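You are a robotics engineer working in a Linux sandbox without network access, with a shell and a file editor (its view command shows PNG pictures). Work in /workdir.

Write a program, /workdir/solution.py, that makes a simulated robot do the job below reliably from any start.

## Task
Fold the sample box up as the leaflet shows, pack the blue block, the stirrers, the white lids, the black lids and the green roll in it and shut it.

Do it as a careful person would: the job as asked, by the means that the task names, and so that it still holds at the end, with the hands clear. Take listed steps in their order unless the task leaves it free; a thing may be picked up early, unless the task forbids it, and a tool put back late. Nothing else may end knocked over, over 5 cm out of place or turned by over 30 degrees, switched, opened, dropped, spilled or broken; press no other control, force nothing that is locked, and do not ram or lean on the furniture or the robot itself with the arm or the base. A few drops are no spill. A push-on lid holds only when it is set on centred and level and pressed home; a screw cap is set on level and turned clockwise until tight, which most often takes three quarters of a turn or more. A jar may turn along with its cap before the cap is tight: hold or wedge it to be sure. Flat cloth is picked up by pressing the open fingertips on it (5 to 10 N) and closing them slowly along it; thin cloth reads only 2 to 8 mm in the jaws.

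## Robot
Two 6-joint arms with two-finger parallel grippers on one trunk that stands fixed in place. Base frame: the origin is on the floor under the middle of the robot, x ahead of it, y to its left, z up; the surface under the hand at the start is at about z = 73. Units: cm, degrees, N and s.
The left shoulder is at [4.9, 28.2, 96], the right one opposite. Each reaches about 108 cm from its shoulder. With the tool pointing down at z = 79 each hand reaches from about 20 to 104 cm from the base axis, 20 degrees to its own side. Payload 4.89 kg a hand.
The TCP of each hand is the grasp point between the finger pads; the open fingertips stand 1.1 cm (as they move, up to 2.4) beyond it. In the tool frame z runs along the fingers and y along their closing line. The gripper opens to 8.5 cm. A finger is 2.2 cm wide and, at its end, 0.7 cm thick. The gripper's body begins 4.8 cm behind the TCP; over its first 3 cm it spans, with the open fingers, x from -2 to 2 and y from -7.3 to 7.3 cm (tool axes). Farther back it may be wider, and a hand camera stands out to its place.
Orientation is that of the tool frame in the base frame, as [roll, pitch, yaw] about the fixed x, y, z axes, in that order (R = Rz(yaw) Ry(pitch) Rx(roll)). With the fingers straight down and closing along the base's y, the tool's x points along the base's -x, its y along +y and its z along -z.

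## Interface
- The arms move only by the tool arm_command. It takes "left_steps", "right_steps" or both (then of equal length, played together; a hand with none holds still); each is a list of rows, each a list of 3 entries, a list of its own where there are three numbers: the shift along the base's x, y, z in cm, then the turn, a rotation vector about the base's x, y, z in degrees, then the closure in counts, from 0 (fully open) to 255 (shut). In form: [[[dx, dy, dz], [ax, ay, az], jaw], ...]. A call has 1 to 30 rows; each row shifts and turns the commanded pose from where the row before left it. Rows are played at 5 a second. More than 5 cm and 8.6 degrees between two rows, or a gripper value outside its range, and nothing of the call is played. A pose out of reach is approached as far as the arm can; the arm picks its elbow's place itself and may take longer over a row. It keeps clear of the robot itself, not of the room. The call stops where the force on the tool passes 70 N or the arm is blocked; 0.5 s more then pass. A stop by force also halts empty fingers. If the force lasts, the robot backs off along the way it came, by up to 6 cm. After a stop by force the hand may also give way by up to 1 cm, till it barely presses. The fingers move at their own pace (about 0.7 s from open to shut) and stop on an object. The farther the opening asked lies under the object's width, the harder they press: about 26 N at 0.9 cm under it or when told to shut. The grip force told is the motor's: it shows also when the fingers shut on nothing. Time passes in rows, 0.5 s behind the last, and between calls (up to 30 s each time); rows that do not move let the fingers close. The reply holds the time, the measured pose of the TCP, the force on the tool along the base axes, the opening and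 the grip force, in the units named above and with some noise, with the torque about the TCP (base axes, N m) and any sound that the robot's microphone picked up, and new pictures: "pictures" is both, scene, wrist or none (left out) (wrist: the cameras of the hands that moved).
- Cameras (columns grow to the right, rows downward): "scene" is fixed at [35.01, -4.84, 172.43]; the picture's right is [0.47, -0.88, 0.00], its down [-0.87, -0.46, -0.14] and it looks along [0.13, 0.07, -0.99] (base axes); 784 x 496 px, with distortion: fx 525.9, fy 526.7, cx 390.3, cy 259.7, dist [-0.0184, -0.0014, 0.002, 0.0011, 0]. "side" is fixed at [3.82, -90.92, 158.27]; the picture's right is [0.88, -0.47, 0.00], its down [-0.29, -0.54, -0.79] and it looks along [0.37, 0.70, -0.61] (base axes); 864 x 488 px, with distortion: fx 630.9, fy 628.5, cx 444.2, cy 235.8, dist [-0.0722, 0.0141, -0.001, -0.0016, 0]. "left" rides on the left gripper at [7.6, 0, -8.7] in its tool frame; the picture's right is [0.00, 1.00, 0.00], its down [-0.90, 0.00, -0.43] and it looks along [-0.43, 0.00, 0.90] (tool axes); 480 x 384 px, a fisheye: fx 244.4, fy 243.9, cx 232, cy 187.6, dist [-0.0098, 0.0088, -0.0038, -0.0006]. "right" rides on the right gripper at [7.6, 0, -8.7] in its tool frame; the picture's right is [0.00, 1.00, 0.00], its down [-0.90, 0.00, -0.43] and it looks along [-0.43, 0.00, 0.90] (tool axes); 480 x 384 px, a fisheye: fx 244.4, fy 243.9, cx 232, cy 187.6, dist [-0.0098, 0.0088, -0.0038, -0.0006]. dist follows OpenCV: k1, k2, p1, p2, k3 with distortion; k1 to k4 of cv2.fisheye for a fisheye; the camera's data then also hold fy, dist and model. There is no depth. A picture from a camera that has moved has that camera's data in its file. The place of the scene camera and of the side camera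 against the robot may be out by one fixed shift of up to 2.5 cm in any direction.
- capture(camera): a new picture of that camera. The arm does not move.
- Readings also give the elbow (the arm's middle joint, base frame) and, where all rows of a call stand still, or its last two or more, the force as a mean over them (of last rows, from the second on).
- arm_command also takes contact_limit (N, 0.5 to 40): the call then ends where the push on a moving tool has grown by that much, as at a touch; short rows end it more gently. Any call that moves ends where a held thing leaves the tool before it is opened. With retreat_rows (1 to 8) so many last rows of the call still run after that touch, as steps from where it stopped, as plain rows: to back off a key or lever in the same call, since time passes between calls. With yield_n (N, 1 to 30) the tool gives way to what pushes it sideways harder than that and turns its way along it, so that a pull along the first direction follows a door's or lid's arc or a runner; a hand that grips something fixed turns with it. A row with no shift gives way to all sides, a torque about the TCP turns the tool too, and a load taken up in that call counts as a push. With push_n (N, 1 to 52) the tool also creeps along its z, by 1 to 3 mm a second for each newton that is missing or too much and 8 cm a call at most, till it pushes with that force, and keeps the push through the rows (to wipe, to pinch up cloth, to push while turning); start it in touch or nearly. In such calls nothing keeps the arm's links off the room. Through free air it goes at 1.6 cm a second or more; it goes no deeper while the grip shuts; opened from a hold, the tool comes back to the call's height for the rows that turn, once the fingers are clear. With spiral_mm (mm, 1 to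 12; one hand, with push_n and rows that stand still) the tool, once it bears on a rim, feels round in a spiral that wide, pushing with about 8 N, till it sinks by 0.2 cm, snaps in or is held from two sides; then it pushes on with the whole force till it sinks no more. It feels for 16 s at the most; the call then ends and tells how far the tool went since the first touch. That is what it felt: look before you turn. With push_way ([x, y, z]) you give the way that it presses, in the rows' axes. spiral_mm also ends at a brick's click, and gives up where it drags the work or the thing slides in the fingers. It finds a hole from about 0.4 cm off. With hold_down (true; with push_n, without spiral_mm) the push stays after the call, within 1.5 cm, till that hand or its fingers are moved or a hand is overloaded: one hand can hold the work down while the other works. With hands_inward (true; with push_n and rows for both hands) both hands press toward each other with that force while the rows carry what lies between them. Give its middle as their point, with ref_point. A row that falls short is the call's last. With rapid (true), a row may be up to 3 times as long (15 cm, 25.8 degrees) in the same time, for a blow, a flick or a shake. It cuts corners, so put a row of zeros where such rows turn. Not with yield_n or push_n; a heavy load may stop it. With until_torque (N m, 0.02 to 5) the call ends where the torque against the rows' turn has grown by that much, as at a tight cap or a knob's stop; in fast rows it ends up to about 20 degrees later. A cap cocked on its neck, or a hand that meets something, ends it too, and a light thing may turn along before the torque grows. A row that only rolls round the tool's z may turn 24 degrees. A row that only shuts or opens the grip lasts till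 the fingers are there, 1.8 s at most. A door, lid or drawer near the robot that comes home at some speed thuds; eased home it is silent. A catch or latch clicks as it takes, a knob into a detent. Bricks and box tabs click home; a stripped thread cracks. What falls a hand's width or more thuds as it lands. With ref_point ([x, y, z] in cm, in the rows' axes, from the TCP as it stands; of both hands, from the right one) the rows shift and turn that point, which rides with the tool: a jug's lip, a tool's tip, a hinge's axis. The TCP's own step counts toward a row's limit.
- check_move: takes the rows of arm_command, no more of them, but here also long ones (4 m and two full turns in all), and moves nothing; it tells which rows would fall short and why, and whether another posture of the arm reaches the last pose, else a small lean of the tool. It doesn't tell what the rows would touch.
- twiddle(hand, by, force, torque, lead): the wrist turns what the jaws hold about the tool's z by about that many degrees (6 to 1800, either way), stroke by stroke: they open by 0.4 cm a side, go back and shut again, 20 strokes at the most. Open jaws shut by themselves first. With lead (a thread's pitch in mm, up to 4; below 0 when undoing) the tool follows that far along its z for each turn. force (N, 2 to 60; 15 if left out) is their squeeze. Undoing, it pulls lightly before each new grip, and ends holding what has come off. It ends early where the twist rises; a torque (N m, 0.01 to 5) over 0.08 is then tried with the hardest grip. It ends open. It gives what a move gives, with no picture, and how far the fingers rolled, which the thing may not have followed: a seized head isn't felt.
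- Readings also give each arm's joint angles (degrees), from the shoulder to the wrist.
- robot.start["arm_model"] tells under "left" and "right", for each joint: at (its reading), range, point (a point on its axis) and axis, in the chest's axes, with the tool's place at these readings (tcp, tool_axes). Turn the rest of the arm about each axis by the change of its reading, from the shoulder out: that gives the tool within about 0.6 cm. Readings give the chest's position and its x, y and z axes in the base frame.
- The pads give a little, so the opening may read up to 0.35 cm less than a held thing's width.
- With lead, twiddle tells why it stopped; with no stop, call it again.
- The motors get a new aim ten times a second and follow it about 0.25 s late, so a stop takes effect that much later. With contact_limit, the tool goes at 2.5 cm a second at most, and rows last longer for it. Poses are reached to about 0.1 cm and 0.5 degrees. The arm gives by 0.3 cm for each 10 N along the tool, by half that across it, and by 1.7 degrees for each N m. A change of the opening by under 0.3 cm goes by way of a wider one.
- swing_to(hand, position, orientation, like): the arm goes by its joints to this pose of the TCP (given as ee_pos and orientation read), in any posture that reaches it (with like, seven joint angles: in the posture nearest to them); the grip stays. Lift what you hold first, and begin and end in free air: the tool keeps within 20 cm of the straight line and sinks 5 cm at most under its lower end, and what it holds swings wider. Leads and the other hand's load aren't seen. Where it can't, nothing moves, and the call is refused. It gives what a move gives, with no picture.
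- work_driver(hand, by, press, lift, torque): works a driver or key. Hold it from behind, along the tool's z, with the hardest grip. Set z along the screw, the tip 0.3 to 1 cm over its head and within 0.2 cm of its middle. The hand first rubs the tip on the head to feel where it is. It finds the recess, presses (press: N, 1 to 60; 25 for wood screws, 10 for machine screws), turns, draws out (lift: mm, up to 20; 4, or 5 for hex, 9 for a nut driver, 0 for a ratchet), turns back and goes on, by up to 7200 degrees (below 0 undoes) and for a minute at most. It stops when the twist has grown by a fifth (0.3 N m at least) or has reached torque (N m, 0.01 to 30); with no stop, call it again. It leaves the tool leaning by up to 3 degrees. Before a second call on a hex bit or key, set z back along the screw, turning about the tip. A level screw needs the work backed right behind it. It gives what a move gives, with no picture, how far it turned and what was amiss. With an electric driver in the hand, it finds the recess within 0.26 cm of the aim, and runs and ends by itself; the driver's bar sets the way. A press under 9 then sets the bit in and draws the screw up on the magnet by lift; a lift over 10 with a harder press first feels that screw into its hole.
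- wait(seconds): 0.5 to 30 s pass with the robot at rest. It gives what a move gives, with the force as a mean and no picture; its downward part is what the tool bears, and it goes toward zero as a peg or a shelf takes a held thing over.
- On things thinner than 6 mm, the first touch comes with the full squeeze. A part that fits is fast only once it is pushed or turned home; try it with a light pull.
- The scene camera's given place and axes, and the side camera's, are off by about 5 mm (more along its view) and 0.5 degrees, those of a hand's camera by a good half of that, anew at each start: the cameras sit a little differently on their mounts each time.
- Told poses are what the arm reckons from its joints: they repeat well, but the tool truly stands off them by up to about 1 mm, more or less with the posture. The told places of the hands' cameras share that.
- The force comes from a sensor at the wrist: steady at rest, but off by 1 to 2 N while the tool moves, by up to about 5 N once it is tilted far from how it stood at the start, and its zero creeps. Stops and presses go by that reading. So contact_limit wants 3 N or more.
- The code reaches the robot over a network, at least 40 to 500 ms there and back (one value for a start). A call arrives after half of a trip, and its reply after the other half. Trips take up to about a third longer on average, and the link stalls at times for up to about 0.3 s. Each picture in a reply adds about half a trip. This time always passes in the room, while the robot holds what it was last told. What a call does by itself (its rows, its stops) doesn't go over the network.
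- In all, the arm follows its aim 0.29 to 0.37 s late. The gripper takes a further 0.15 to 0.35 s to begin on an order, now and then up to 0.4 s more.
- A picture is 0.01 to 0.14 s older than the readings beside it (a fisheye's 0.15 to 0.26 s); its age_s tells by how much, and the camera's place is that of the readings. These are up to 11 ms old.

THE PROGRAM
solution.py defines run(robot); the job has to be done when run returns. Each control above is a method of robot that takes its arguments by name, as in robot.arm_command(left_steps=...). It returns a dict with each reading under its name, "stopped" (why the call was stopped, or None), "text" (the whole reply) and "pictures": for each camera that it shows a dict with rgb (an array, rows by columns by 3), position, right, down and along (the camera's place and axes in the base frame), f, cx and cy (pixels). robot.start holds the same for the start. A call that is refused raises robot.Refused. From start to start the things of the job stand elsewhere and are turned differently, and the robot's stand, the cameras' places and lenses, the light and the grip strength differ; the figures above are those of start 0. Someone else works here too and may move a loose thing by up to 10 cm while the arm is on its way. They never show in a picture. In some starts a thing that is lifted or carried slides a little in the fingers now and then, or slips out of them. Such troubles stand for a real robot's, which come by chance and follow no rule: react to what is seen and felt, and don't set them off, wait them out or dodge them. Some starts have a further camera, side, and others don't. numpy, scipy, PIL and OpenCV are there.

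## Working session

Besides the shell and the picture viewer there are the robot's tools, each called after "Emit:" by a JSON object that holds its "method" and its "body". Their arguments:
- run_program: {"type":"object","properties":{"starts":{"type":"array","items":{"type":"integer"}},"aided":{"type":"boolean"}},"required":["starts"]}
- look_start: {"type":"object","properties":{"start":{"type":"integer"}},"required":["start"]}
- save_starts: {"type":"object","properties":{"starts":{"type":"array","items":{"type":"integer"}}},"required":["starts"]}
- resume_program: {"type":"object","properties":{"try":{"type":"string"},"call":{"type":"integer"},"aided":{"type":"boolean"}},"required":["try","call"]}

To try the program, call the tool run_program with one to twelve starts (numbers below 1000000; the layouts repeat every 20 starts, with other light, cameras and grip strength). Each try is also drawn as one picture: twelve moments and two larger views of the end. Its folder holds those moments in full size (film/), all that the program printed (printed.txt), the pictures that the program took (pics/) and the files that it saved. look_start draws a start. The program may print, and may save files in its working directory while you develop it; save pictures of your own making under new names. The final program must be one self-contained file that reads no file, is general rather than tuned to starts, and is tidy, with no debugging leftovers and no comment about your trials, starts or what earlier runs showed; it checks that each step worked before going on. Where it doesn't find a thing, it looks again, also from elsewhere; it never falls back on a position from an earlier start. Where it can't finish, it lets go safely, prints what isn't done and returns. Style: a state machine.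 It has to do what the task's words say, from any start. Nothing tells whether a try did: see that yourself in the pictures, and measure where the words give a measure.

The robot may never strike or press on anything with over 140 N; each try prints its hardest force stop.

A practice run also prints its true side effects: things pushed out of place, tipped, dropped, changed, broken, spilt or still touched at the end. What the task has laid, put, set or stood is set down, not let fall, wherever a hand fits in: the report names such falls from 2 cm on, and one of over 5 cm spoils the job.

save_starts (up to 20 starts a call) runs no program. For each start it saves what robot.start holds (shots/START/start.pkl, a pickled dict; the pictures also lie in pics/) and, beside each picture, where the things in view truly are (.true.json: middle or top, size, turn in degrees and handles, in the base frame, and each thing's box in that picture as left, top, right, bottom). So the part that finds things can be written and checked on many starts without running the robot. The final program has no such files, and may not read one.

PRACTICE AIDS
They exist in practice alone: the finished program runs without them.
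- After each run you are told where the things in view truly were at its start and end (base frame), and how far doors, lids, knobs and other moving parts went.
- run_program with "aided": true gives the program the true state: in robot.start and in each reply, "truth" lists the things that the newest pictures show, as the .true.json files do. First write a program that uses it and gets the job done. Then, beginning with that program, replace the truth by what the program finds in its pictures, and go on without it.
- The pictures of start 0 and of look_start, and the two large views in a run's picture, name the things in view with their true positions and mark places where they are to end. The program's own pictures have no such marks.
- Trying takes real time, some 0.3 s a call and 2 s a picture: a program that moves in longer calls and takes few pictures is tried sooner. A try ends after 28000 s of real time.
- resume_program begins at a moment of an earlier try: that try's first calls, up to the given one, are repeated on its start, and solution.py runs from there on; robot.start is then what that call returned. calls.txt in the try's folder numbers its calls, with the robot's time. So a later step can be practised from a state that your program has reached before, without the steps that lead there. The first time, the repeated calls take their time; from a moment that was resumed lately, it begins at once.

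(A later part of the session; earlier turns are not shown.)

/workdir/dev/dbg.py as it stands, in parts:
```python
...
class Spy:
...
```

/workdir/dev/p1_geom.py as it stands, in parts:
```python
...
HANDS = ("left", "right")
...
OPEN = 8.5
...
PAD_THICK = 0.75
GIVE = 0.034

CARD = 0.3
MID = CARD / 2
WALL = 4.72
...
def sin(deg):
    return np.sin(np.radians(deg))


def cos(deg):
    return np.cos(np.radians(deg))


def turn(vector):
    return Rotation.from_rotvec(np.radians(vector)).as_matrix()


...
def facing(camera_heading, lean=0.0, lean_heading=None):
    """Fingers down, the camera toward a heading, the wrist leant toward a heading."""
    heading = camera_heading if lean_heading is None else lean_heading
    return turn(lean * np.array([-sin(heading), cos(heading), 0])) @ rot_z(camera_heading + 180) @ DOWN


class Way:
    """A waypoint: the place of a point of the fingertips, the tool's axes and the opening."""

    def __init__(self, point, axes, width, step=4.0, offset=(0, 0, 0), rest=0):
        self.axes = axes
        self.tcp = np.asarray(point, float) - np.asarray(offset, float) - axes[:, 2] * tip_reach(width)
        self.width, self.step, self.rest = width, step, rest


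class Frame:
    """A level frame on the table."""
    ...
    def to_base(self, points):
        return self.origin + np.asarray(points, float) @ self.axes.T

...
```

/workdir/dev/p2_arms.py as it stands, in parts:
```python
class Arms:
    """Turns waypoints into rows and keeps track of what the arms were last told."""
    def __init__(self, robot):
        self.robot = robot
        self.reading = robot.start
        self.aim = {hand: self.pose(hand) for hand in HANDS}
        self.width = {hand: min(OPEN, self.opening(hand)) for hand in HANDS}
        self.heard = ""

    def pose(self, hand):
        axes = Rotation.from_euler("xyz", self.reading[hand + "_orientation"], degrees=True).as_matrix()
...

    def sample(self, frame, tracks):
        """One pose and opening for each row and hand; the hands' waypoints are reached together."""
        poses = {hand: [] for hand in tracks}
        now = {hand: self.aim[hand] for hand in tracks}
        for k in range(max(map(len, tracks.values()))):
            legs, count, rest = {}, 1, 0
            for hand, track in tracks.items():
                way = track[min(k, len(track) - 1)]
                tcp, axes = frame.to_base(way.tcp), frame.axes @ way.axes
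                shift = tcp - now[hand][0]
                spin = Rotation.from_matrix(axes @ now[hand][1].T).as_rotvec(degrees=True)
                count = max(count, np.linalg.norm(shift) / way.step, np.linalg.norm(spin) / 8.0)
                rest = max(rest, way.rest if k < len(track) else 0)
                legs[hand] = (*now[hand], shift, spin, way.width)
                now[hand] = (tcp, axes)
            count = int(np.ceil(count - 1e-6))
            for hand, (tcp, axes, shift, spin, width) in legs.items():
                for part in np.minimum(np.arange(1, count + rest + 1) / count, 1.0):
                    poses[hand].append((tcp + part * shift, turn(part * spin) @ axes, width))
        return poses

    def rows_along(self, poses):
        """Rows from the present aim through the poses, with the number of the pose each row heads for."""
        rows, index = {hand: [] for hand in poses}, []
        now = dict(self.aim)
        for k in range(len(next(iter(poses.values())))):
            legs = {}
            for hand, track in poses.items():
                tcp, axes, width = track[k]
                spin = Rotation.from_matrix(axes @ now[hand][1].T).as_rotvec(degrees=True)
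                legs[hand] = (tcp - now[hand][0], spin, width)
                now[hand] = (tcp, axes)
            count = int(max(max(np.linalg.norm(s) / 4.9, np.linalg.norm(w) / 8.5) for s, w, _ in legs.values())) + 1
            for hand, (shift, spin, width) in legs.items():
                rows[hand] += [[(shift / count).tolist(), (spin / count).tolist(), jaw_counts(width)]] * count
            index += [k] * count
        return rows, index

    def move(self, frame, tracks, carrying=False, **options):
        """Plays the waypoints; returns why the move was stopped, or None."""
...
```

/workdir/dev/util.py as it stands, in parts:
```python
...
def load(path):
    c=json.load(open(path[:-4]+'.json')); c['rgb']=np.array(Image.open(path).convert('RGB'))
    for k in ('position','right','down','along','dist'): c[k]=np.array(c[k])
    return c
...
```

View /workdir/pics/m.png

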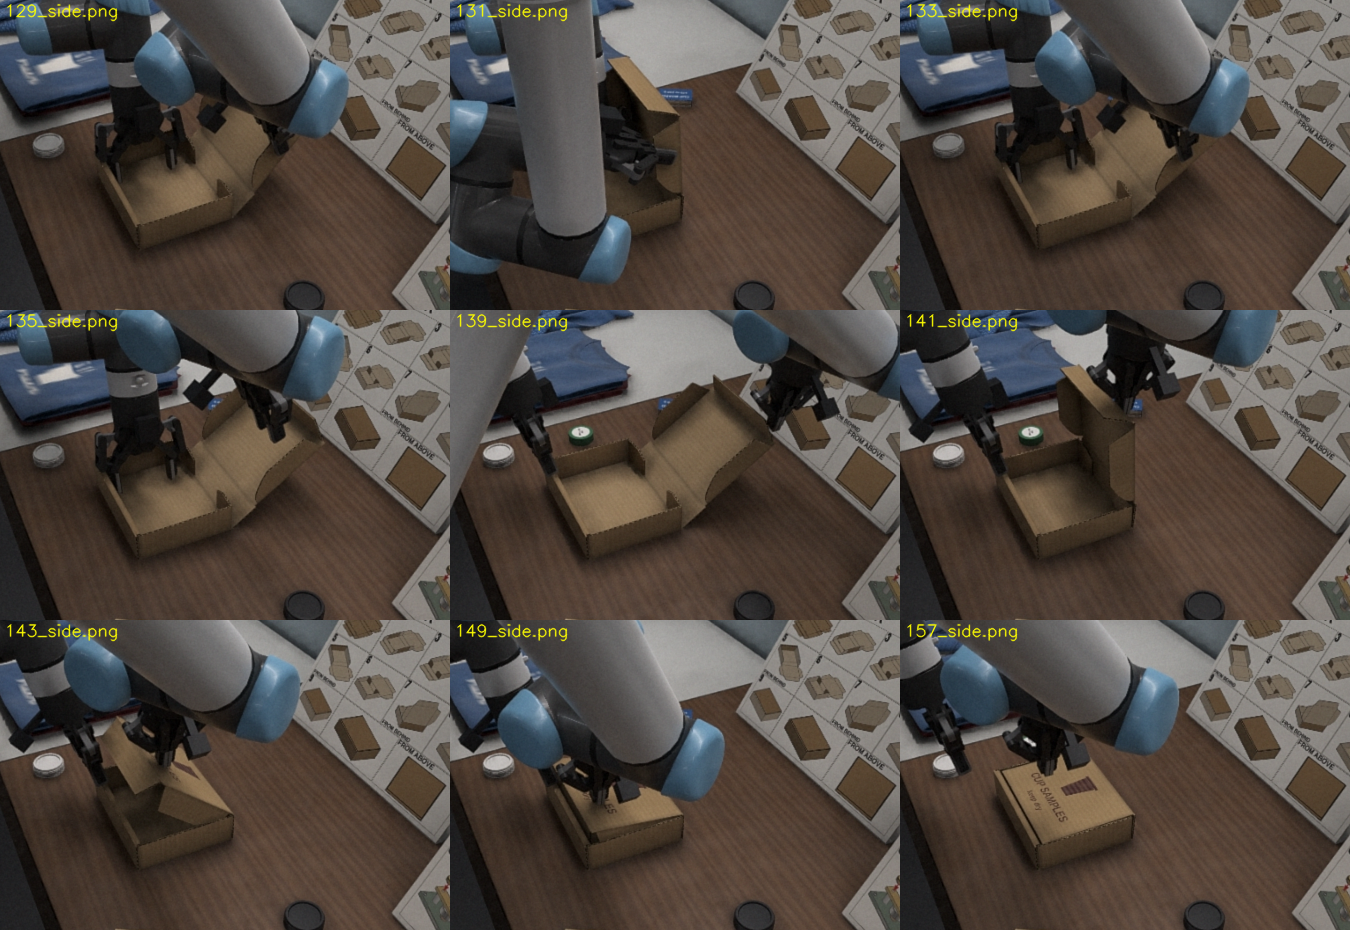

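View /workdir/pics/m2.png

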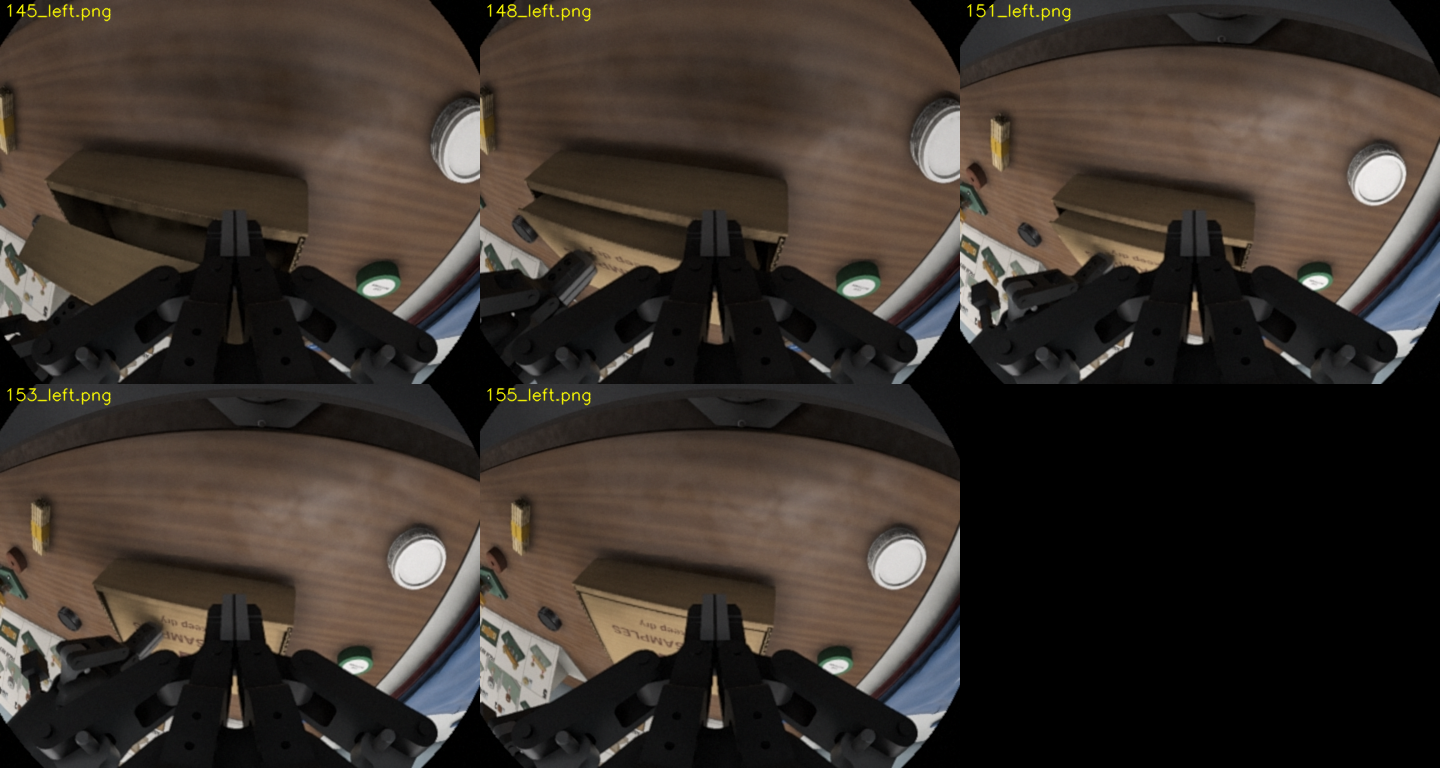

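```bash
cd /workdir && python3 - <<'EOF'
import pickle, json, glob, numpy as np
np.set_printoptions(suppress=True, precision=2)
s=pickle.load(open('shots/4/start.pkl','rb'))
print(s.keys())
for h in ('left','right'):
    m=s['arm_model'][h]
    print(h, m if not isinstance(m,dict) else '')
    if isinstance(m,dict):
        for k,v in m.items():
            if isinstance(v,list) and isinstance(v[0],dict):
                for j in v: print('  ',j)
            else: print(k,v)
names=['blue block','stirrers','white lids','black lids','green roll']
for i in range(20):
    T={}
    for f in glob.glob(f'shots/{i}/pics/*.true.json'):
        for t in json.load(open(f))['things']:
            T[t['name']+(str(t['centre'][1]) if t['name']=='leaflet' else '')]=t
    b=T['sample box']; yaw=b['yaw']+90; c,sn=np.cos(np.radians(yaw)),np.sin(np.radians(yaw))
    loc=lambda p:(round((p[0]-b['centre'][0])*c+(p[1]-b['centre'][1])*sn,1), round(-(p[0]-b['centre'][0])*sn+(p[1]-b['centre'][1])*c,1))
    st=pickle.load(open(f'shots/{i}/start.pkl','rb'))
    print(i,b['centre'],yaw,b['foot_top_z'],' '.join(f"{n[:3]}{loc(T[n]['centre'])}" if n in T else n[:3]+'?' for n in names), 'wheel', loc(T['rusty wheel']['centre']) if 'rusty wheel' in T else None, [ (t['centre'][:2],t['yaw']) for k,t in T.items() if k.startswith('leaflet')])
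    print('     ', st['left_ee_pos'], st['right_ee_pos'], st['chest position'], [T[n]['size'] for n in names if n in T] if i%6==0 else '')
EOF
```

```text
dict_keys(['stopped', 'text', 't', 'left_ee_pos', 'left_orientation', 'left_ft_force', 'left_wrist_torque', 'left_grip_width', 'left_grip_force', 'left_joint angles', 'left_elbow', 'right_ee_pos', 'right_orientation', 'right_ft_force', 'right_wrist_torque', 'right_grip_width', 'right_grip_force', 'right_joint angles', 'right_elbow', 'chest position', 'chest axes', 'pictures', 'arm_model'])
left 
at [-5.42, -1.06, 0.0, 105.63, 104.58, 90.0, -5.4]
range [[-170.0, 170.0], [-95.0, 112.0], [0.0, 0.0], [2.0, 164.0], [-66.0, 273.0], [-170.0, 170.0], [-175.0, 175.0]]
point [[6.0, 42.0, 0.0], [7.3, 28.26, 0.0], [7.3, 28.26, 0.0], [5.29, 41.23, 42.49], [43.06, 44.81, 32.63], [44.26, 32.17, 32.63], [54.21, 33.12, 22.63]]
axis [[0.0, 0.0, -1.0], [-0.0945, 0.9955, 0.0], [0.0, 0.0, 0.0], [-0.0945, 0.9955, 0.0], [0.0945, -0.9955, 0.0], [0.9955, 0.0945, 0.0001], [-0.0001, 0.0, 1.0]]
slides [False, False, False, False, False, False, False]
tcp [54.21, 33.12, 8.43]
tool_axes [[-1.0, -0.0003, -0.0001], [-0.0003, 1.0, 0.0], [0.0001, 0.0, -1.0]]
right 
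at [4.9, 15.82, 0.0, 94.69, 110.51, 89.99, 4.89]
range [[-170.0, 170.0], [-95.0, 112.0], [0.0, 0.0], [2.0, 164.0], [-66.0, 273.0], [-170.0, 170.0], [-175.0, 175.0]]
point [[6.0, -42.0, 0.0], [4.82, -28.25, 0.0], [4.82, -28.25, 0.0], [17.48, -40.31, 40.89], [54.06, -37.18, 27.16], [52.98, -24.52, 27.16], [62.95, -23.67, 17.16]]
axis [[0.0, 0.0, 1.0], [-0.0854, 0.9963, 0.0], [0.0, 0.0, 0.0], [-0.0854, 0.9963, 0.0], [0.0854, -0.9963, 0.0], [-0.9963, -0.0854, -0.0002], [0.0002, 0.0001, -1.0]]
slides [False, False, False, False, False, False, False]
tcp [62.95, -23.67, 2.96]
tool_axes [[-1.0, -0.0001, -0.0002], [-0.0001, 1.0, 0.0001], [0.0002, 0.0001, -1.0]]
0 [42.4, -6.0, 73.1] -12.0 [73.0, 73.3] blu(np.float64(20.1), np.float64(22.3)) sti(np.float64(-0.9), np.float64(-22.3)) whi(np.float64(-9.5), np.float64(22.7)) bla(np.float64(12.2), np.float64(-21.2)) gre(np.float64(5.6), np.float64(23.9)) wheel (np.float64(4.3), np.float64(-33.3)) []
      [65.59, 23.94, 99.71] [54.43, -29.97, 98.54] [0.01, 0.02, 95.99] [[6.5, 4.0, 1.6], [9.0, 2.3, 1.7], [5.4, 5.4, 1.7], [5.4, 5.4, 1.7], [4.5, 4.5, 1.7]]
1 [39.4, 0.8, 73.1] 3.0 [73.0, 73.3] blu(np.float64(19.8), np.float64(24.0)) sti(np.float64(-15.9), np.float64(-20.5)) whi(np.float64(-2.0), np.float64(23.9)) bla(np.float64(11.1), np.float64(-23.3)) gre(np.float64(5.7), np.float64(19.9)) wheel None [([68.6, -46.5], -90.0)]
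      [57.66, 33.85, 104.83] [60.66, -18.52, 106.15] [0.0, 0.01, 96.01] 
2 [53.0, 3.1, 73.1] -5.0 [73.0, 73.3] blu(np.float64(16.8), np.float64(19.1)) sti(np.float64(-7.7), np.float64(-18.7)) whi(np.float64(-9.6), np.float64(19.1)) bla(np.float64(1.7), np.float64(-26.6)) gre(np.float64(7.4), np.float64(16.8)) wheel (np.float64(-0.0), np.float64(-37.7)) []
      [68.28, 35.19, 103.71] [58.27, -14.74, 103.73] [-0.01, -0.0, 95.99] 
3 [46.6, -6.4, 73.1] -15.0 [73.0, 73.3] blu(np.float64(15.6), np.float64(19.4)) sti(np.float64(8.3), np.float64(-28.5)) whi(np.float64(-18.2), np.float64(14.6)) bla(np.float64(17.8), np.float64(-24.7)) gre(np.float64(-8.9), np.float64(18.9)) wheel None []
      [53.68, 15.85, 101.83] [50.27, -24.79, 105.41] [0.0, -0.0, 96.0] 
4 [42.5, 1.1, 73.1] 1.0 [73.0, 73.3] blu(np.float64(20.0), np.float64(20.6)) sti(np.float64(-15.1), np.float64(-21.4)) whi(np.float64(-15.3), np.float64(21.2)) bla(np.float64(4.7), np.float64(-27.4)) gre(np.float64(-0.2), np.float64(20.0)) wheel None [([68.6, -51.5], -90.0), ([83.7, -2.2], -90.0)]
      [54.21, 33.13, 104.43] [62.96, -23.66, 98.97] [-0.02, -0.01, 96.0] 
5 [55.7, 3.4, 73.1] 13.0 [73.0, 73.3] blu(np.float64(20.8), np.float64(19.5)) sti(np.float64(-13.3), np.float64(-22.6)) whi(np.float64(-12.9), np.float64(21.1)) bla(np.float64(12.1), np.float64(-22.9)) gre(np.float64(8.7), np.float64(20.7)) wheel (np.float64(-13.2), np.float64(-30.7)) []
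      [53.38, 34.21, 98.24] [52.32, -20.07, 106.35] [-0.01, 0.01, 96.01] 
6 [54.2, -3.8, 73.1] 6.0 [73.0, 73.3] blu(np.float64(20.4), np.float64(20.9)) sti(np.float64(-11.8), np.float64(-20.3)) whi(np.float64(-10.2), np.float64(27.1)) bla(np.float64(2.8), np.float64(-22.5)) gre(np.float64(6.3), np.float64(20.7)) wheel (np.float64(-7.7), np.float64(-30.1)) []
      [62.79, 32.79, 104.74] [66.05, -22.36, 99.17] [0.01, 0.02, 95.99] [[6.5, 4.0, 1.6], [9.0, 2.3, 1.7], [5.4, 5.4, 1.7], [5.4, 5.4, 1.7], [4.5, 4.5, 1.7]]
7 [66.3, -0.8, 73.1] 179.0 [73.0, 73.3] blu(np.float64(-1.8), np.float64(-21.7)) sti(np.float64(14.5), np.float64(21.3)) whi(np.float64(22.8), np.float64(-21.0)) bla(np.float64(2.5), np.float64(23.0)) gre(np.float64(14.5), np.float64(-20.3)) wheel (np.float64(16.0), np.float64(34.0)) []
      [62.57, 32.41, 103.55] [65.63, -28.64, 104.35] [0.01, 0.0, 96.01] 
8 [42.2, 1.0, 73.1] 0.0 [73.0, 73.3] blu(np.float64(12.0), np.float64(19.9)) sti(np.float64(11.6), np.float64(-26.6)) whi(np.float64(-8.8), np.float64(19.3)) bla(np.float64(-4.9), np.float64(-23.3)) gre(np.float64(2.5), np.float64(20.7)) wheel (np.float64(-2.5), np.float64(-35.5)) []
      [60.38, 24.3, 104.37] [57.01, -21.51, 101.76] [0.0, 0.0, 96.0] 
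9 [51.5, -2.7, 73.1] 1.0 [73.0, 73.3] blu(np.float64(24.0), np.float64(22.4)) sti(np.float64(-13.6), np.float64(-21.2)) whi(np.float64(-11.7), np.float64(24.2)) bla(np.float64(7.2), np.float64(-20.8)) gre(np.float64(12.5), np.float64(19.9)) wheel (np.float64(-7.4), np.float64(-31.7)) []
      [55.28, 21.37, 106.52] [56.24, -29.32, 99.1] [-0.01, 0.01, 96.0] 
10 [39.3, 6.0, 73.1] 1.0 [73.0, 73.3] blu(np.float64(25.2), np.float64(19.1)) sti(np.float64(-9.3), np.float64(-24.2)) whi(np.float64(-11.4), np.float64(20.6)) bla(np.float64(3.9), np.float64(-23.7)) gre(np.float64(-1.4), np.float64(20.8)) wheel None []
      [56.22, 33.52, 99.45] [54.18, -14.26, 97.92] [0.01, -0.01, 96.0] 
11 [45.7, 3.5, 73.1] 0.0 [73.0, 73.3] blu(np.float64(22.5), np.float64(23.6)) sti(np.float64(-7.4), np.float64(-25.8)) whi(np.float64(6.9), np.float64(20.8)) bla(np.float64(7.0), np.float64(-23.6)) gre(np.float64(-10.5), np.float64(23.5)) wheel (np.float64(-1.0), np.float64(-33.0)) [([78.6, -46.5], -90.0)]
      [59.33, 31.4, 106.37] [68.15, -18.18, 98.52] [-0.02, -0.01, 96.01] 
12 [45.1, 2.3, 73.1] -10.0 [73.0, 73.3] blu(np.float64(16.5), np.float64(23.4)) sti(np.float64(5.4), np.float64(-20.8)) whi(np.float64(-3.1), np.float64(21.0)) bla(np.float64(22.1), np.float64(-28.6)) gre(np.float64(6.6), np.float64(21.1)) wheel None []
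      [60.35, 23.78, 96.88] [52.32, -20.06, 106.68] [0.0, -0.01, 96.01] [[6.5, 4.0, 1.6], [9.0, 2.3, 1.7], [5.4, 5.4, 1.7], [5.4, 5.4, 1.7], [4.5, 4.5, 1.7]]
13 [54.0, 5.8, 73.1] -34.0 [73.0, 73.3] blu(np.float64(7.2), np.float64(29.1)) sti(np.float64(4.7), np.float64(-19.3)) whi(np.float64(-18.1), np.float64(11.9)) bla(np.float64(11.4), np.float64(-33.1)) gre(np.float64(0.0), np.float64(22.5)) wheel (np.float64(20.3), np.float64(-28.9)) []
      [68.9, 40.27, 96.5] [55.16, -10.2, 98.03] [0.01, -0.02, 96.0] 
14 [44.7, 2.4, 73.1] 2.0 [73.0, 73.3] blu(np.float64(11.0), np.float64(19.5)) sti(np.float64(-1.3), np.float64(-27.0)) whi(np.float64(-2.3), np.float64(20.4)) bla(np.float64(5.6), np.float64(-20.6)) gre(np.float64(-15.3), np.float64(18.8)) wheel None [([73.6, -51.5], -90.0)]
      [53.77, 28.31, 100.35] [66.48, -28.53, 97.25] [0.01, -0.0, 96.01] 
15 [47.2, 4.2, 73.1] 27.0 [73.0, 73.3] blu(np.float64(13.6), np.float64(18.1)) sti(np.float64(-19.1), np.float64(-18.1)) whi(np.float64(3.6), np.float64(20.2)) bla(np.float64(2.5), np.float64(-31.6)) gre(np.float64(-4.3), np.float64(21.7)) wheel (np.float64(-17.5), np.float64(-28.9)) [([78.6, -46.5], -90.0)]
      [51.31, 30.81, 98.67] [62.7, -25.46, 101.18] [-0.01, -0.0, 96.01] 
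16 [46.9, 10.2, 73.1] 28.0 [73.0, 73.3] blu(np.float64(37.2), np.float64(4.5)) sti(np.float64(-16.0), np.float64(-19.1)) whi(np.float64(0.1), np.float64(21.3)) bla(np.float64(1.1), np.float64(-28.7)) gre(np.float64(19.9), np.float64(15.5)) wheel (np.float64(-18.2), np.float64(-29.6)) []
      [54.66, 46.66, 105.33] [55.05, -10.47, 102.53] [-0.01, 0.02, 96.01] 
17 [40.2, 11.1, 73.1] 0.0 [73.0, 73.3] blu(np.float64(17.8), np.float64(18.8)) sti(np.float64(-11.2), np.float64(-22.7)) whi(np.float64(-9.5), np.float64(20.4)) bla(np.float64(-2.8), np.float64(-22.4)) gre(np.float64(0.6), np.float64(19.4)) wheel None [([83.1, 9.5], -89.0)]
      [49.88, 51.51, 99.73] [55.99, -2.71, 105.08] [-0.01, -0.0, 96.02] 
18 [46.4, -3.5, 73.1] 3.0 [73.0, 73.3] blu(np.float64(10.6), np.float64(16.4)) sti(np.float64(11.7), np.float64(-21.0)) whi(np.float64(-18.8), np.float64(16.0)) bla(np.float64(-11.0), np.float64(-28.6)) gre(np.float64(-1.2), np.float64(18.0)) wheel None []
      [51.77, 21.51, 103.55] [59.22, -32.17, 106.07] [0.0, -0.0, 96.01] [[6.5, 4.0, 1.6], [9.0, 2.3, 1.7], [5.4, 5.4, 1.7], [5.4, 5.4, 1.7], [4.5, 4.5, 1.7]]
19 [47.3, -1.7, 73.1] 23.0 [73.0, 73.3] blu(np.float64(27.3), np.float64(14.2)) sti(np.float64(-21.9), np.float64(-17.3)) whi(np.float64(-4.3), np.float64(23.7)) bla(np.float64(-0.2), np.float64(-23.0)) gre(np.float64(4.1), np.float64(21.4)) wheel None [([78.6, -51.5], -90.0)]
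      [63.92, 28.01, 98.2] [71.69, -35.32, 99.72] [0.01, 0.02, 96.0] 
```

```bash
cd /workdir && python3 - <<'EOF'
import re
s=open('dev/p1_geom.py').read()
s=s.replace('''class Way:''','''def wrap(deg):
    return (deg + 180) % 360 - 180


def attitude(axes):
    """The tool's axes as [lean about x, lean about y, camera heading]."""
    swing = np.cross([0, 0, -1.0], axes[:, 2])
    size = np.linalg.norm(swing)
    lean = swing / max(size, 1e-9) * np.degrees(np.arctan2(size, -axes[2, 2]))
    camera = turn(-lean) @ axes[:, 0]
    return np.array([lean[0], lean[1], np.degrees(np.arctan2(camera[1], camera[0]))])


def axes_of(angles):
    return turn([angles[0], angles[1], 0]) @ facing(angles[2])


class Way:''')
open('dev/p1_geom.py','w').write(s)
s=open('dev/p2_arms.py').read()
old=s[s.index('    def sample('):s.index('    def rows_along(')]
new='''    def roll(self, hand, tcp, axes):
        """The last joint's angle in this pose; it has a stop at 175 degrees either way."""
        reach = (tcp - WRIST_LENGTH * axes[:, 2])[:2] - self.column[hand]
        swing = np.degrees(np.arcsin(min(1.0, WRIST_OFFSET / np.linalg.norm(reach))))
        pan = np.degrees(np.arctan2(reach[1], reach[0])) + (swing if hand == "left" else -swing)
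        return wrap(attitude(axes)[2] - pan - 180)

    def sample(self, frame, tracks):
        """One pose and opening for each row and hand; the hands' waypoints are reached together."""
        poses = {hand: [] for hand in tracks}
        now = {hand: self.aim[hand] for hand in tracks}
        for k in range(max(map(len, tracks.values()))):
            legs, count, rest = {}, 1, 0
            for hand, track in tracks.items():
                way = track[min(k, len(track) - 1)]
                tcp, axes = frame.to_base(way.tcp), frame.axes @ way.axes
                shift, start = tcp - now[hand][0], attitude(now[hand][1])
                spin = attitude(axes) - start
                spin[2] = wrap(spin[2])
                if abs(spin[2]) > 30:
                    rolled = self.roll(hand, tcp, axes) - self.roll(hand, *now[hand])
                    spin[2] += 360 * round((rolled - spin[2]) / 360)
                count = max(count, np.linalg.norm(shift) / way.step, np.linalg.norm(spin) / 8.0)
                rest = max(rest, way.rest if k < len(track) else 0)
                legs[hand] = (now[hand][0], start, shift, spin, way.width)
                now[hand] = (tcp, axes)
            count = int(np.ceil(count - 1e-6))
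            for hand, (tcp, start, shift, spin, width) in legs.items():
                for part in np.minimum(np.arange(1, count + rest + 1) / count, 1.0):
                    poses[hand].append((tcp + part * shift, axes_of(start + part * spin), width))
        return poses

'''
s=s.replace(old,new)
s=s.replace('''        self.heard = ""

    def pose''','''        self.column = {hand: np.add(robot.start["chest position"], robot.start["arm_model"][hand]["point"][0])[:2]
                       for hand in HANDS}
        self.heard = ""

    def pose''')
open('dev/p2_arms.py','w').write(s)
s=open('dev/p1_geom.py').read()
s=s.replace("GIVE = 0.034\n","GIVE = 0.034\nWRIST_LENGTH = 24.2\nWRIST_OFFSET = 12.7\n")
open('dev/p1_geom.py','w').write(s)
EOF
cat > dev/e8.py <<'EOF'
SKIP=False
import pickle
def run(robot):
    things={t['name']:t for t in robot.start['truth']}
    arms=Arms(Spy(robot)); base=Frame(0,0,73,0); out=[]
    def snap(tag):
        r=arms.reading
        things.update({t['name']:t for t in r['truth']})
        out.append((tag,{k:v for k,v in r['pictures'].items()},r['truth']))
    arms.move(base,{'left':[Way([50,19,34],facing(90),OPEN,4.8,rest=2)],'right':[Way([50,-19,34],facing(-90),OPEN,4.8,rest=2)]},pictures='wrist'); snap('A')
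    b=things['sample box']; box=Frame(*b['centre'][:2],73,b['yaw']+90)
    s=1 if cos(box.yaw)>0 else -1
    T=180 if s>0 else 0
    arms.move(box,{'left':[Way([6,13*s,17],facing(T),OPEN,4.8,rest=2)],'right':[Way([6,-13*s,17],facing(T),OPEN,4.8,rest=2)]},pictures='wrist'); snap('B')
    tr={}
    for h,names in (('left',['white lids','blue block','green roll']),('right',['stirrers','black lids'])):
        n=names[int(abs(b['centre'][0])*10)%len(names)]
        c=things[n]['centre']
        tr[h]=[Way([c[0],c[1],8],facing(180+(-30 if h=='left' else 30)),OPEN,4.8,rest=2)]
    arms.move(base,tr,pictures='wrist'); snap('D')
    pickle.dump((out,robot.start['truth']),open('survey.pkl','wb'))
EOF
./B e8
```

```text
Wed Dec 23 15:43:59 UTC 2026
```

Emit:
{"method": "run_program", "body": {"starts": [20,21,22,23,24,25,26,27,28,29,30,31], "aided": true}}

```text
start 20: the program ran to its end; ended at 10 s after 3 calls; force stops 0; side effects: none; picture: runs/023_start20/film.png
truly, at the start (base frame, cm): sample box middle [42.4, -6.0, 73.1], turned -102.0 degrees; blue block middle [66.7, 11.6, 73.8], turned -81.0 degrees; sample box inside top [42.6, -6.0, 73.3], turned -102.0 degrees; stirrers middle [36.9, -27.6, 73.8], turned 79.0 degrees; white lids middle [37.8, 18.2, 73.8], turned -96.0 degrees; black lids middle [49.9, -29.3, 73.8], turned 23.0 degrees; green roll middle [52.8, 16.1, 73.8], turned -65.0 degrees; sample box right lid wing middle [59.5, -20.9, 73.1], turned to 0.0 degrees (shut 90.0, open 0.0); sample box right back ear middle [49.7, -19.8, 73.1], turned to 0.0 degrees (shut 90.0, open 0.0); brass thumb nut middle [47.7, -50.7, 79.9], turned -90.0 degrees; sample box left lid wing middle [64.1, 0.6, 73.1], turned to 0.0 degrees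 (shut 90.0, open 0.0); sample box left back ear middle [54.7, 3.6, 73.1], turned to 0.0 degrees (shut 90.0, open 0.0); sample box lid middle [61.5, -10.1, 73.1], turned to 0.0 degrees (shut 90.0, open 0.0); folded blue t-shirt middle [48.1, 40.8, 75.9], turned -89.0 degrees; rusty wheel middle [39.7, -39.5, 74.1], turned -90.0 degrees; sample box right side middle [39.9, -17.8, 73.1], turned to 0.0 degrees (shut 90.0, open 0.0)
truly, at the end (base frame, cm): sample box middle [42.4, -6.0, 73.1], turned -102.0 degrees; blue block middle [66.7, 11.6, 73.8], turned -81.0 degrees; sample box inside top [42.6, -6.0, 73.3], turned -102.0 degrees; stirrers middle [36.9, -27.6, 73.8], turned 79.0 degrees; white lids middle [37.8, 18.2, 73.8], turned -96.0 degrees; black lids middle [49.9, -29.3, 73.8], turned 23.0 degrees; green roll middle [52.8, 16.1, 73.8], turned -65.0 degrees; sample box right side middle [39.9, -17.8, 73.1], turned to 0.0 degrees (shut 90.0, open 0.0); sample box left lid wing middle [64.1, 0.6, 73.1], turned to 0.0 degrees (shut 90.0, open 0.0); rusty wheel middle [39.7, -39.5, 74.1], turned -90.0 degrees; sample box right front ear middle [29.9, -15.6, 73.1], turned to -0.0 degrees (shut 90.0, open 0.0); sample box left back ear middle [54.7, 3.6, 73.1], turned to 0.0 degrees (shut 90.0, open 0.0); sample box right back ear middle [49.7, -19.8, 73.1], turned to 0.0 degrees (shut 90.0, open 0.0); sample box lid middle [61.5, -10.1, 73.1], turned to 0.0 degrees (shut 90.0, open 0.0); sample box left side middle [45.0, 5.7, 73.1], turned to 0.0 degrees (shut 90.0, open 0.0); sample box right lid wing middle [59.5, -20.9, 73.1], turned to 0.0 degrees (shut 90.0, open 0.0)
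truly, parts that move: sample box right lid wing turns from 90 (shut) to 0 (open) degrees: 0 at the start, 0 to 0 on the way, 0 at the end; sample box right back ear turns from 90 (shut) to 0 (open) degrees: 0 at the start, 0 to 0 on the way, 0 at the end; sample box left lid wing turns from 90 (shut) to 0 (open) degrees: 0 at the start, 0 to 0 on the way, 0 at the end; sample box left back ear turns from 90 (shut) to 0 (open) degrees: 0 at the start, 0 to 0 on the way, 0 at the end; sample box lid turns from 90 (shut) to 0 (open) degrees: 0 at the start, 0 to 0 on the way, 0 at the end; sample box right side turns from 90 (shut) to 0 (open) degrees: 0 at the start, 0 to 0 on the way, 0 at the end; sample box back wall turns from 90 (shut) to 0 (open) degrees: -0 at the start, -0 to -0 on the way, -0 at the end; sample box left side turns from 90 (shut) to 0 (open) degrees: 0 at the start, 0 to 0 on the way, 0 at the end

start 21: the program ran to its end; ended at 11 s after 3 calls; force stops 0; side effects: none; picture: runs/023_start21/film.png
truly, at the start (base frame, cm): sample box middle [39.4, 0.8, 73.1], turned -87.0 degrees; blue block middle [57.9, 25.8, 73.8], turned 37.0 degrees; sample box inside top [39.6, 0.8, 73.3], turned -87.0 degrees; stirrers middle [24.6, -20.5, 73.8], turned -88.0 degrees; white lids middle [36.1, 24.6, 73.8], turned -102.0 degrees; black lids middle [51.7, -21.9, 73.8], turned 9.0 degrees; green roll middle [44.0, 21.0, 73.8], turned -144.0 degrees; sample box right back ear middle [50.0, -10.6, 73.1], turned to 0.0 degrees (shut 90.0, open 0.0); sample box right lid wing middle [59.8, -9.0, 73.1], turned to 0.0 degrees (shut 90.0, open 0.0); sample box right side middle [40.1, -11.2, 73.1], turned to 0.0 degrees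 (shut 90.0, open 0.0); sample box back wall middle [49.4, 1.4, 73.1], turned to -0.0 degrees (shut 90.0, open 0.0); sample box lid middle [58.9, 1.9, 73.1], turned to 0.0 degrees (shut 90.0, open 0.0); sample box lid flap middle [67.9, 2.4, 73.1], turned to 0.0 degrees (shut 90.0, open 0.0); sample box right front ear middle [29.9, -11.7, 73.1], turned to -0.0 degrees (shut 90.0, open 0.0); rusty wheel middle [34.7, -29.5, 74.1], turned -90.0 degrees; brass thumb nut middle [42.7, -40.7, 79.9], turned -90.0 degrees
truly, at the end (base frame, cm): sample box middle [39.4, 0.8, 73.1], turned -87.0 degrees; blue block middle [57.9, 25.8, 73.8], turned 37.0 degrees; sample box inside top [39.6, 0.8, 73.3], turned -87.0 degrees; stirrers middle [24.6, -20.5, 73.8], turned -88.0 degrees; white lids middle [36.1, 24.6, 73.8], turned -102.0 degrees; black lids middle [51.7, -21.9, 73.8], turned 9.0 degrees; green roll middle [44.0, 21.0, 73.8], turned -144.0 degrees; sample box right front ear middle [29.9, -11.7, 73.1], turned to -0.0 degrees (shut 90.0, open 0.0); rusty wheel middle [34.7, -29.5, 74.1], turned -90.0 degrees; sample box left lid wing middle [58.6, 12.9, 73.1], turned to 0.0 degrees (shut 90.0, open 0.0); sample box left back ear middle [48.7, 13.4, 73.1], turned to 0.0 degrees (shut 90.0, open 0.0); sample box right side middle [40.1, -11.2, 73.1], turned to 0.0 degrees (shut 90.0, open 0.0); sample box inner wall middle [24.1, 0.0, 73.1], turned to 0.0 degrees (shut 90.0, open 0.0); sample box wall top middle [26.7, 0.1, 73.1], turned to -0.0 degrees (shut 90.0, open 0.0); sample box front wall middle [29.4, 0.3, 73.1], turned to -0.0 degrees (shut 90.0, open 0.0); sample box left side middle [38.7, 12.8, 73.1], turned to 0.0 degrees (shut 90.0, open 0.0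)
truly, parts that move: sample box right back ear turns from 90 (shut) to 0 (open) degrees: 0 at the start, 0 to 0 on the way, 0 at the end; sample box right lid wing turns from 90 (shut) to 0 (open) degrees: 0 at the start, 0 to 0 on the way, 0 at the end; sample box right side turns from 90 (shut) to 0 (open) degrees: 0 at the start, 0 to 0 on the way, 0 at the end; sample box back wall turns from 90 (shut) to 0 (open) degrees: -0 at the start, -0 to -0 on the way, -0 at the end; sample box lid turns from 90 (shut) to 0 (open) degrees: 0 at the start, 0 to 0 on the way, 0 at the end; sample box lid flap turns from 90 (shut) to 0 (open) degrees: 0 at the start, 0 to 0 on the way, 0 at the end; sample box right front ear turns from 90 (shut) to 0 (open) degrees: -0 at the start, -0 to -0 on the way, -0 at the end; sample box left back ear turns from 90 (shut) to 0 (open) degrees: 0 at the start, 0 to 0 on the way, 0 at the end

start 22: the program ran to its end; ended at 9 s after 3 calls; force stops 0; side effects: none; picture: runs/023_start22/film.png
truly, at the start (base frame, cm): sample box middle [53.0, 3.1, 73.1], turned -95.0 degrees; blue block middle [71.4, 20.7, 73.8], turned -137.0 degrees; sample box inside top [53.1, 3.1, 73.3], turned -95.0 degrees; stirrers middle [43.7, -14.9, 73.8], turned 164.0 degrees; white lids middle [45.1, 23.0, 73.8], turned -102.0 degrees; black lids middle [52.4, -23.5, 73.8], turned -166.0 degrees; green roll middle [61.8, 19.2, 73.8], turned 27.0 degrees; brass thumb nut middle [57.7, -45.7, 79.9], turned -90.0 degrees; rusty wheel middle [49.7, -34.5, 74.1], turned -90.0 degrees; sample box right back ear middle [61.9, -9.6, 73.1], turned to 0.0 degrees (shut 90.0, open 0.0); sample box left back ear middle [63.9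, 14.3, 73.1], turned to 0.0 degrees (shut 90.0, open 0.0); sample box right lid wing middle [71.8, -9.4, 73.1], turned to 0.0 degrees (shut 90.0, open 0.0); sample box left side middle [53.9, 15.1, 73.1], turned to 0.0 degrees (shut 90.0, open 0.0); yellow bridge middle [57.7, -51.5, 78.6], turned -90.0 degrees; folded blue t-shirt middle [58.1, 45.8, 75.9], turned -89.0 degrees; sample box right side middle [52.0, -8.9, 73.1], turned to 0.0 degrees (shut 90.0, open 0.0)
truly, at the end (base frame, cm): sample box middle [53.0, 3.1, 73.1], turned -95.0 degrees; blue block middle [71.4, 20.7, 73.8], turned -137.0 degrees; sample box inside top [53.1, 3.1, 73.3], turned -95.0 degrees; stirrers middle [43.7, -14.9, 73.8], turned 164.0 degrees; white lids middle [45.1, 23.0, 73.8], turned -102.0 degrees; black lids middle [52.4, -23.5, 73.8], turned -166.0 degrees; green roll middle [61.8, 19.2, 73.8], turned 27.0 degrees; sample box left back ear middle [63.9, 14.3, 73.1], turned to 0.0 degrees (shut 90.0, open 0.0); sample box right front ear middle [41.8, -8.0, 73.1], turned to -0.0 degrees (shut 90.0, open 0.0); sample box left side middle [53.9, 15.1, 73.1], turned to 0.0 degrees (shut 90.0, open 0.0); sample box right side middle [52.0, -8.9, 73.1], turned to 0.0 degrees (shut 90.0, open 0.0); sample box left lid wing middle [73.6, 12.5, 73.1], turned to 0.0 degrees (shut 90.0, open 0.0); sample box back wall middle [63.0, 2.3, 73.1], turned to -0.0 degrees (shut 90.0, open 0.0); sample box left front ear middle [43.7, 15.9, 73.1], turned to -0.0 degrees (shut 90.0, open 0.0); sample box front wall middle [43.0, 3.9, 73.1], turned to -0.0 degrees (shut 90.0, open 0.0); sample box right back ear middle [61.9, -9.6, 73.1], turned to 0.0 degrees (shut 90.0, open 0.0)
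truly, parts that move: sample box right back ear turns from 90 (shut) to 0 (open) degrees: 0 at the start, 0 to 0 on the way, 0 at the end; sample box left back ear turns from 90 (shut) to 0 (open) degrees: 0 at the start, 0 to 0 on the way, 0 at the end; sample box right lid wing turns from 90 (shut) to 0 (open) degrees: 0 at the start, 0 to 0 on the way, 0 at the end; sample box left side turns from 90 (shut) to 0 (open) degrees: 0 at the start, 0 to 0 on the way, 0 at the end; sample box right side turns from 90 (shut) to 0 (open) degrees: 0 at the start, 0 to 0 on the way, 0 at the end; sample box left front ear turns from 90 (shut) to 0 (open) degrees: -0 at the start, -0 to -0 on the way, -0 at the end; sample box right front ear turns from 90 (shut) to 0 (open) degrees: -0 at the start, -0 to -0 on the way, -0 at the end; sample box front wall turns from 90 (shut) to 0 (open) degrees: -0 at the start, -0 to -0 on the way, -0 at the end

start 23: the program ran to its end; ended at 10 s after 3 calls; force stops 0; side effects: none; picture: runs/023_start23/film.png
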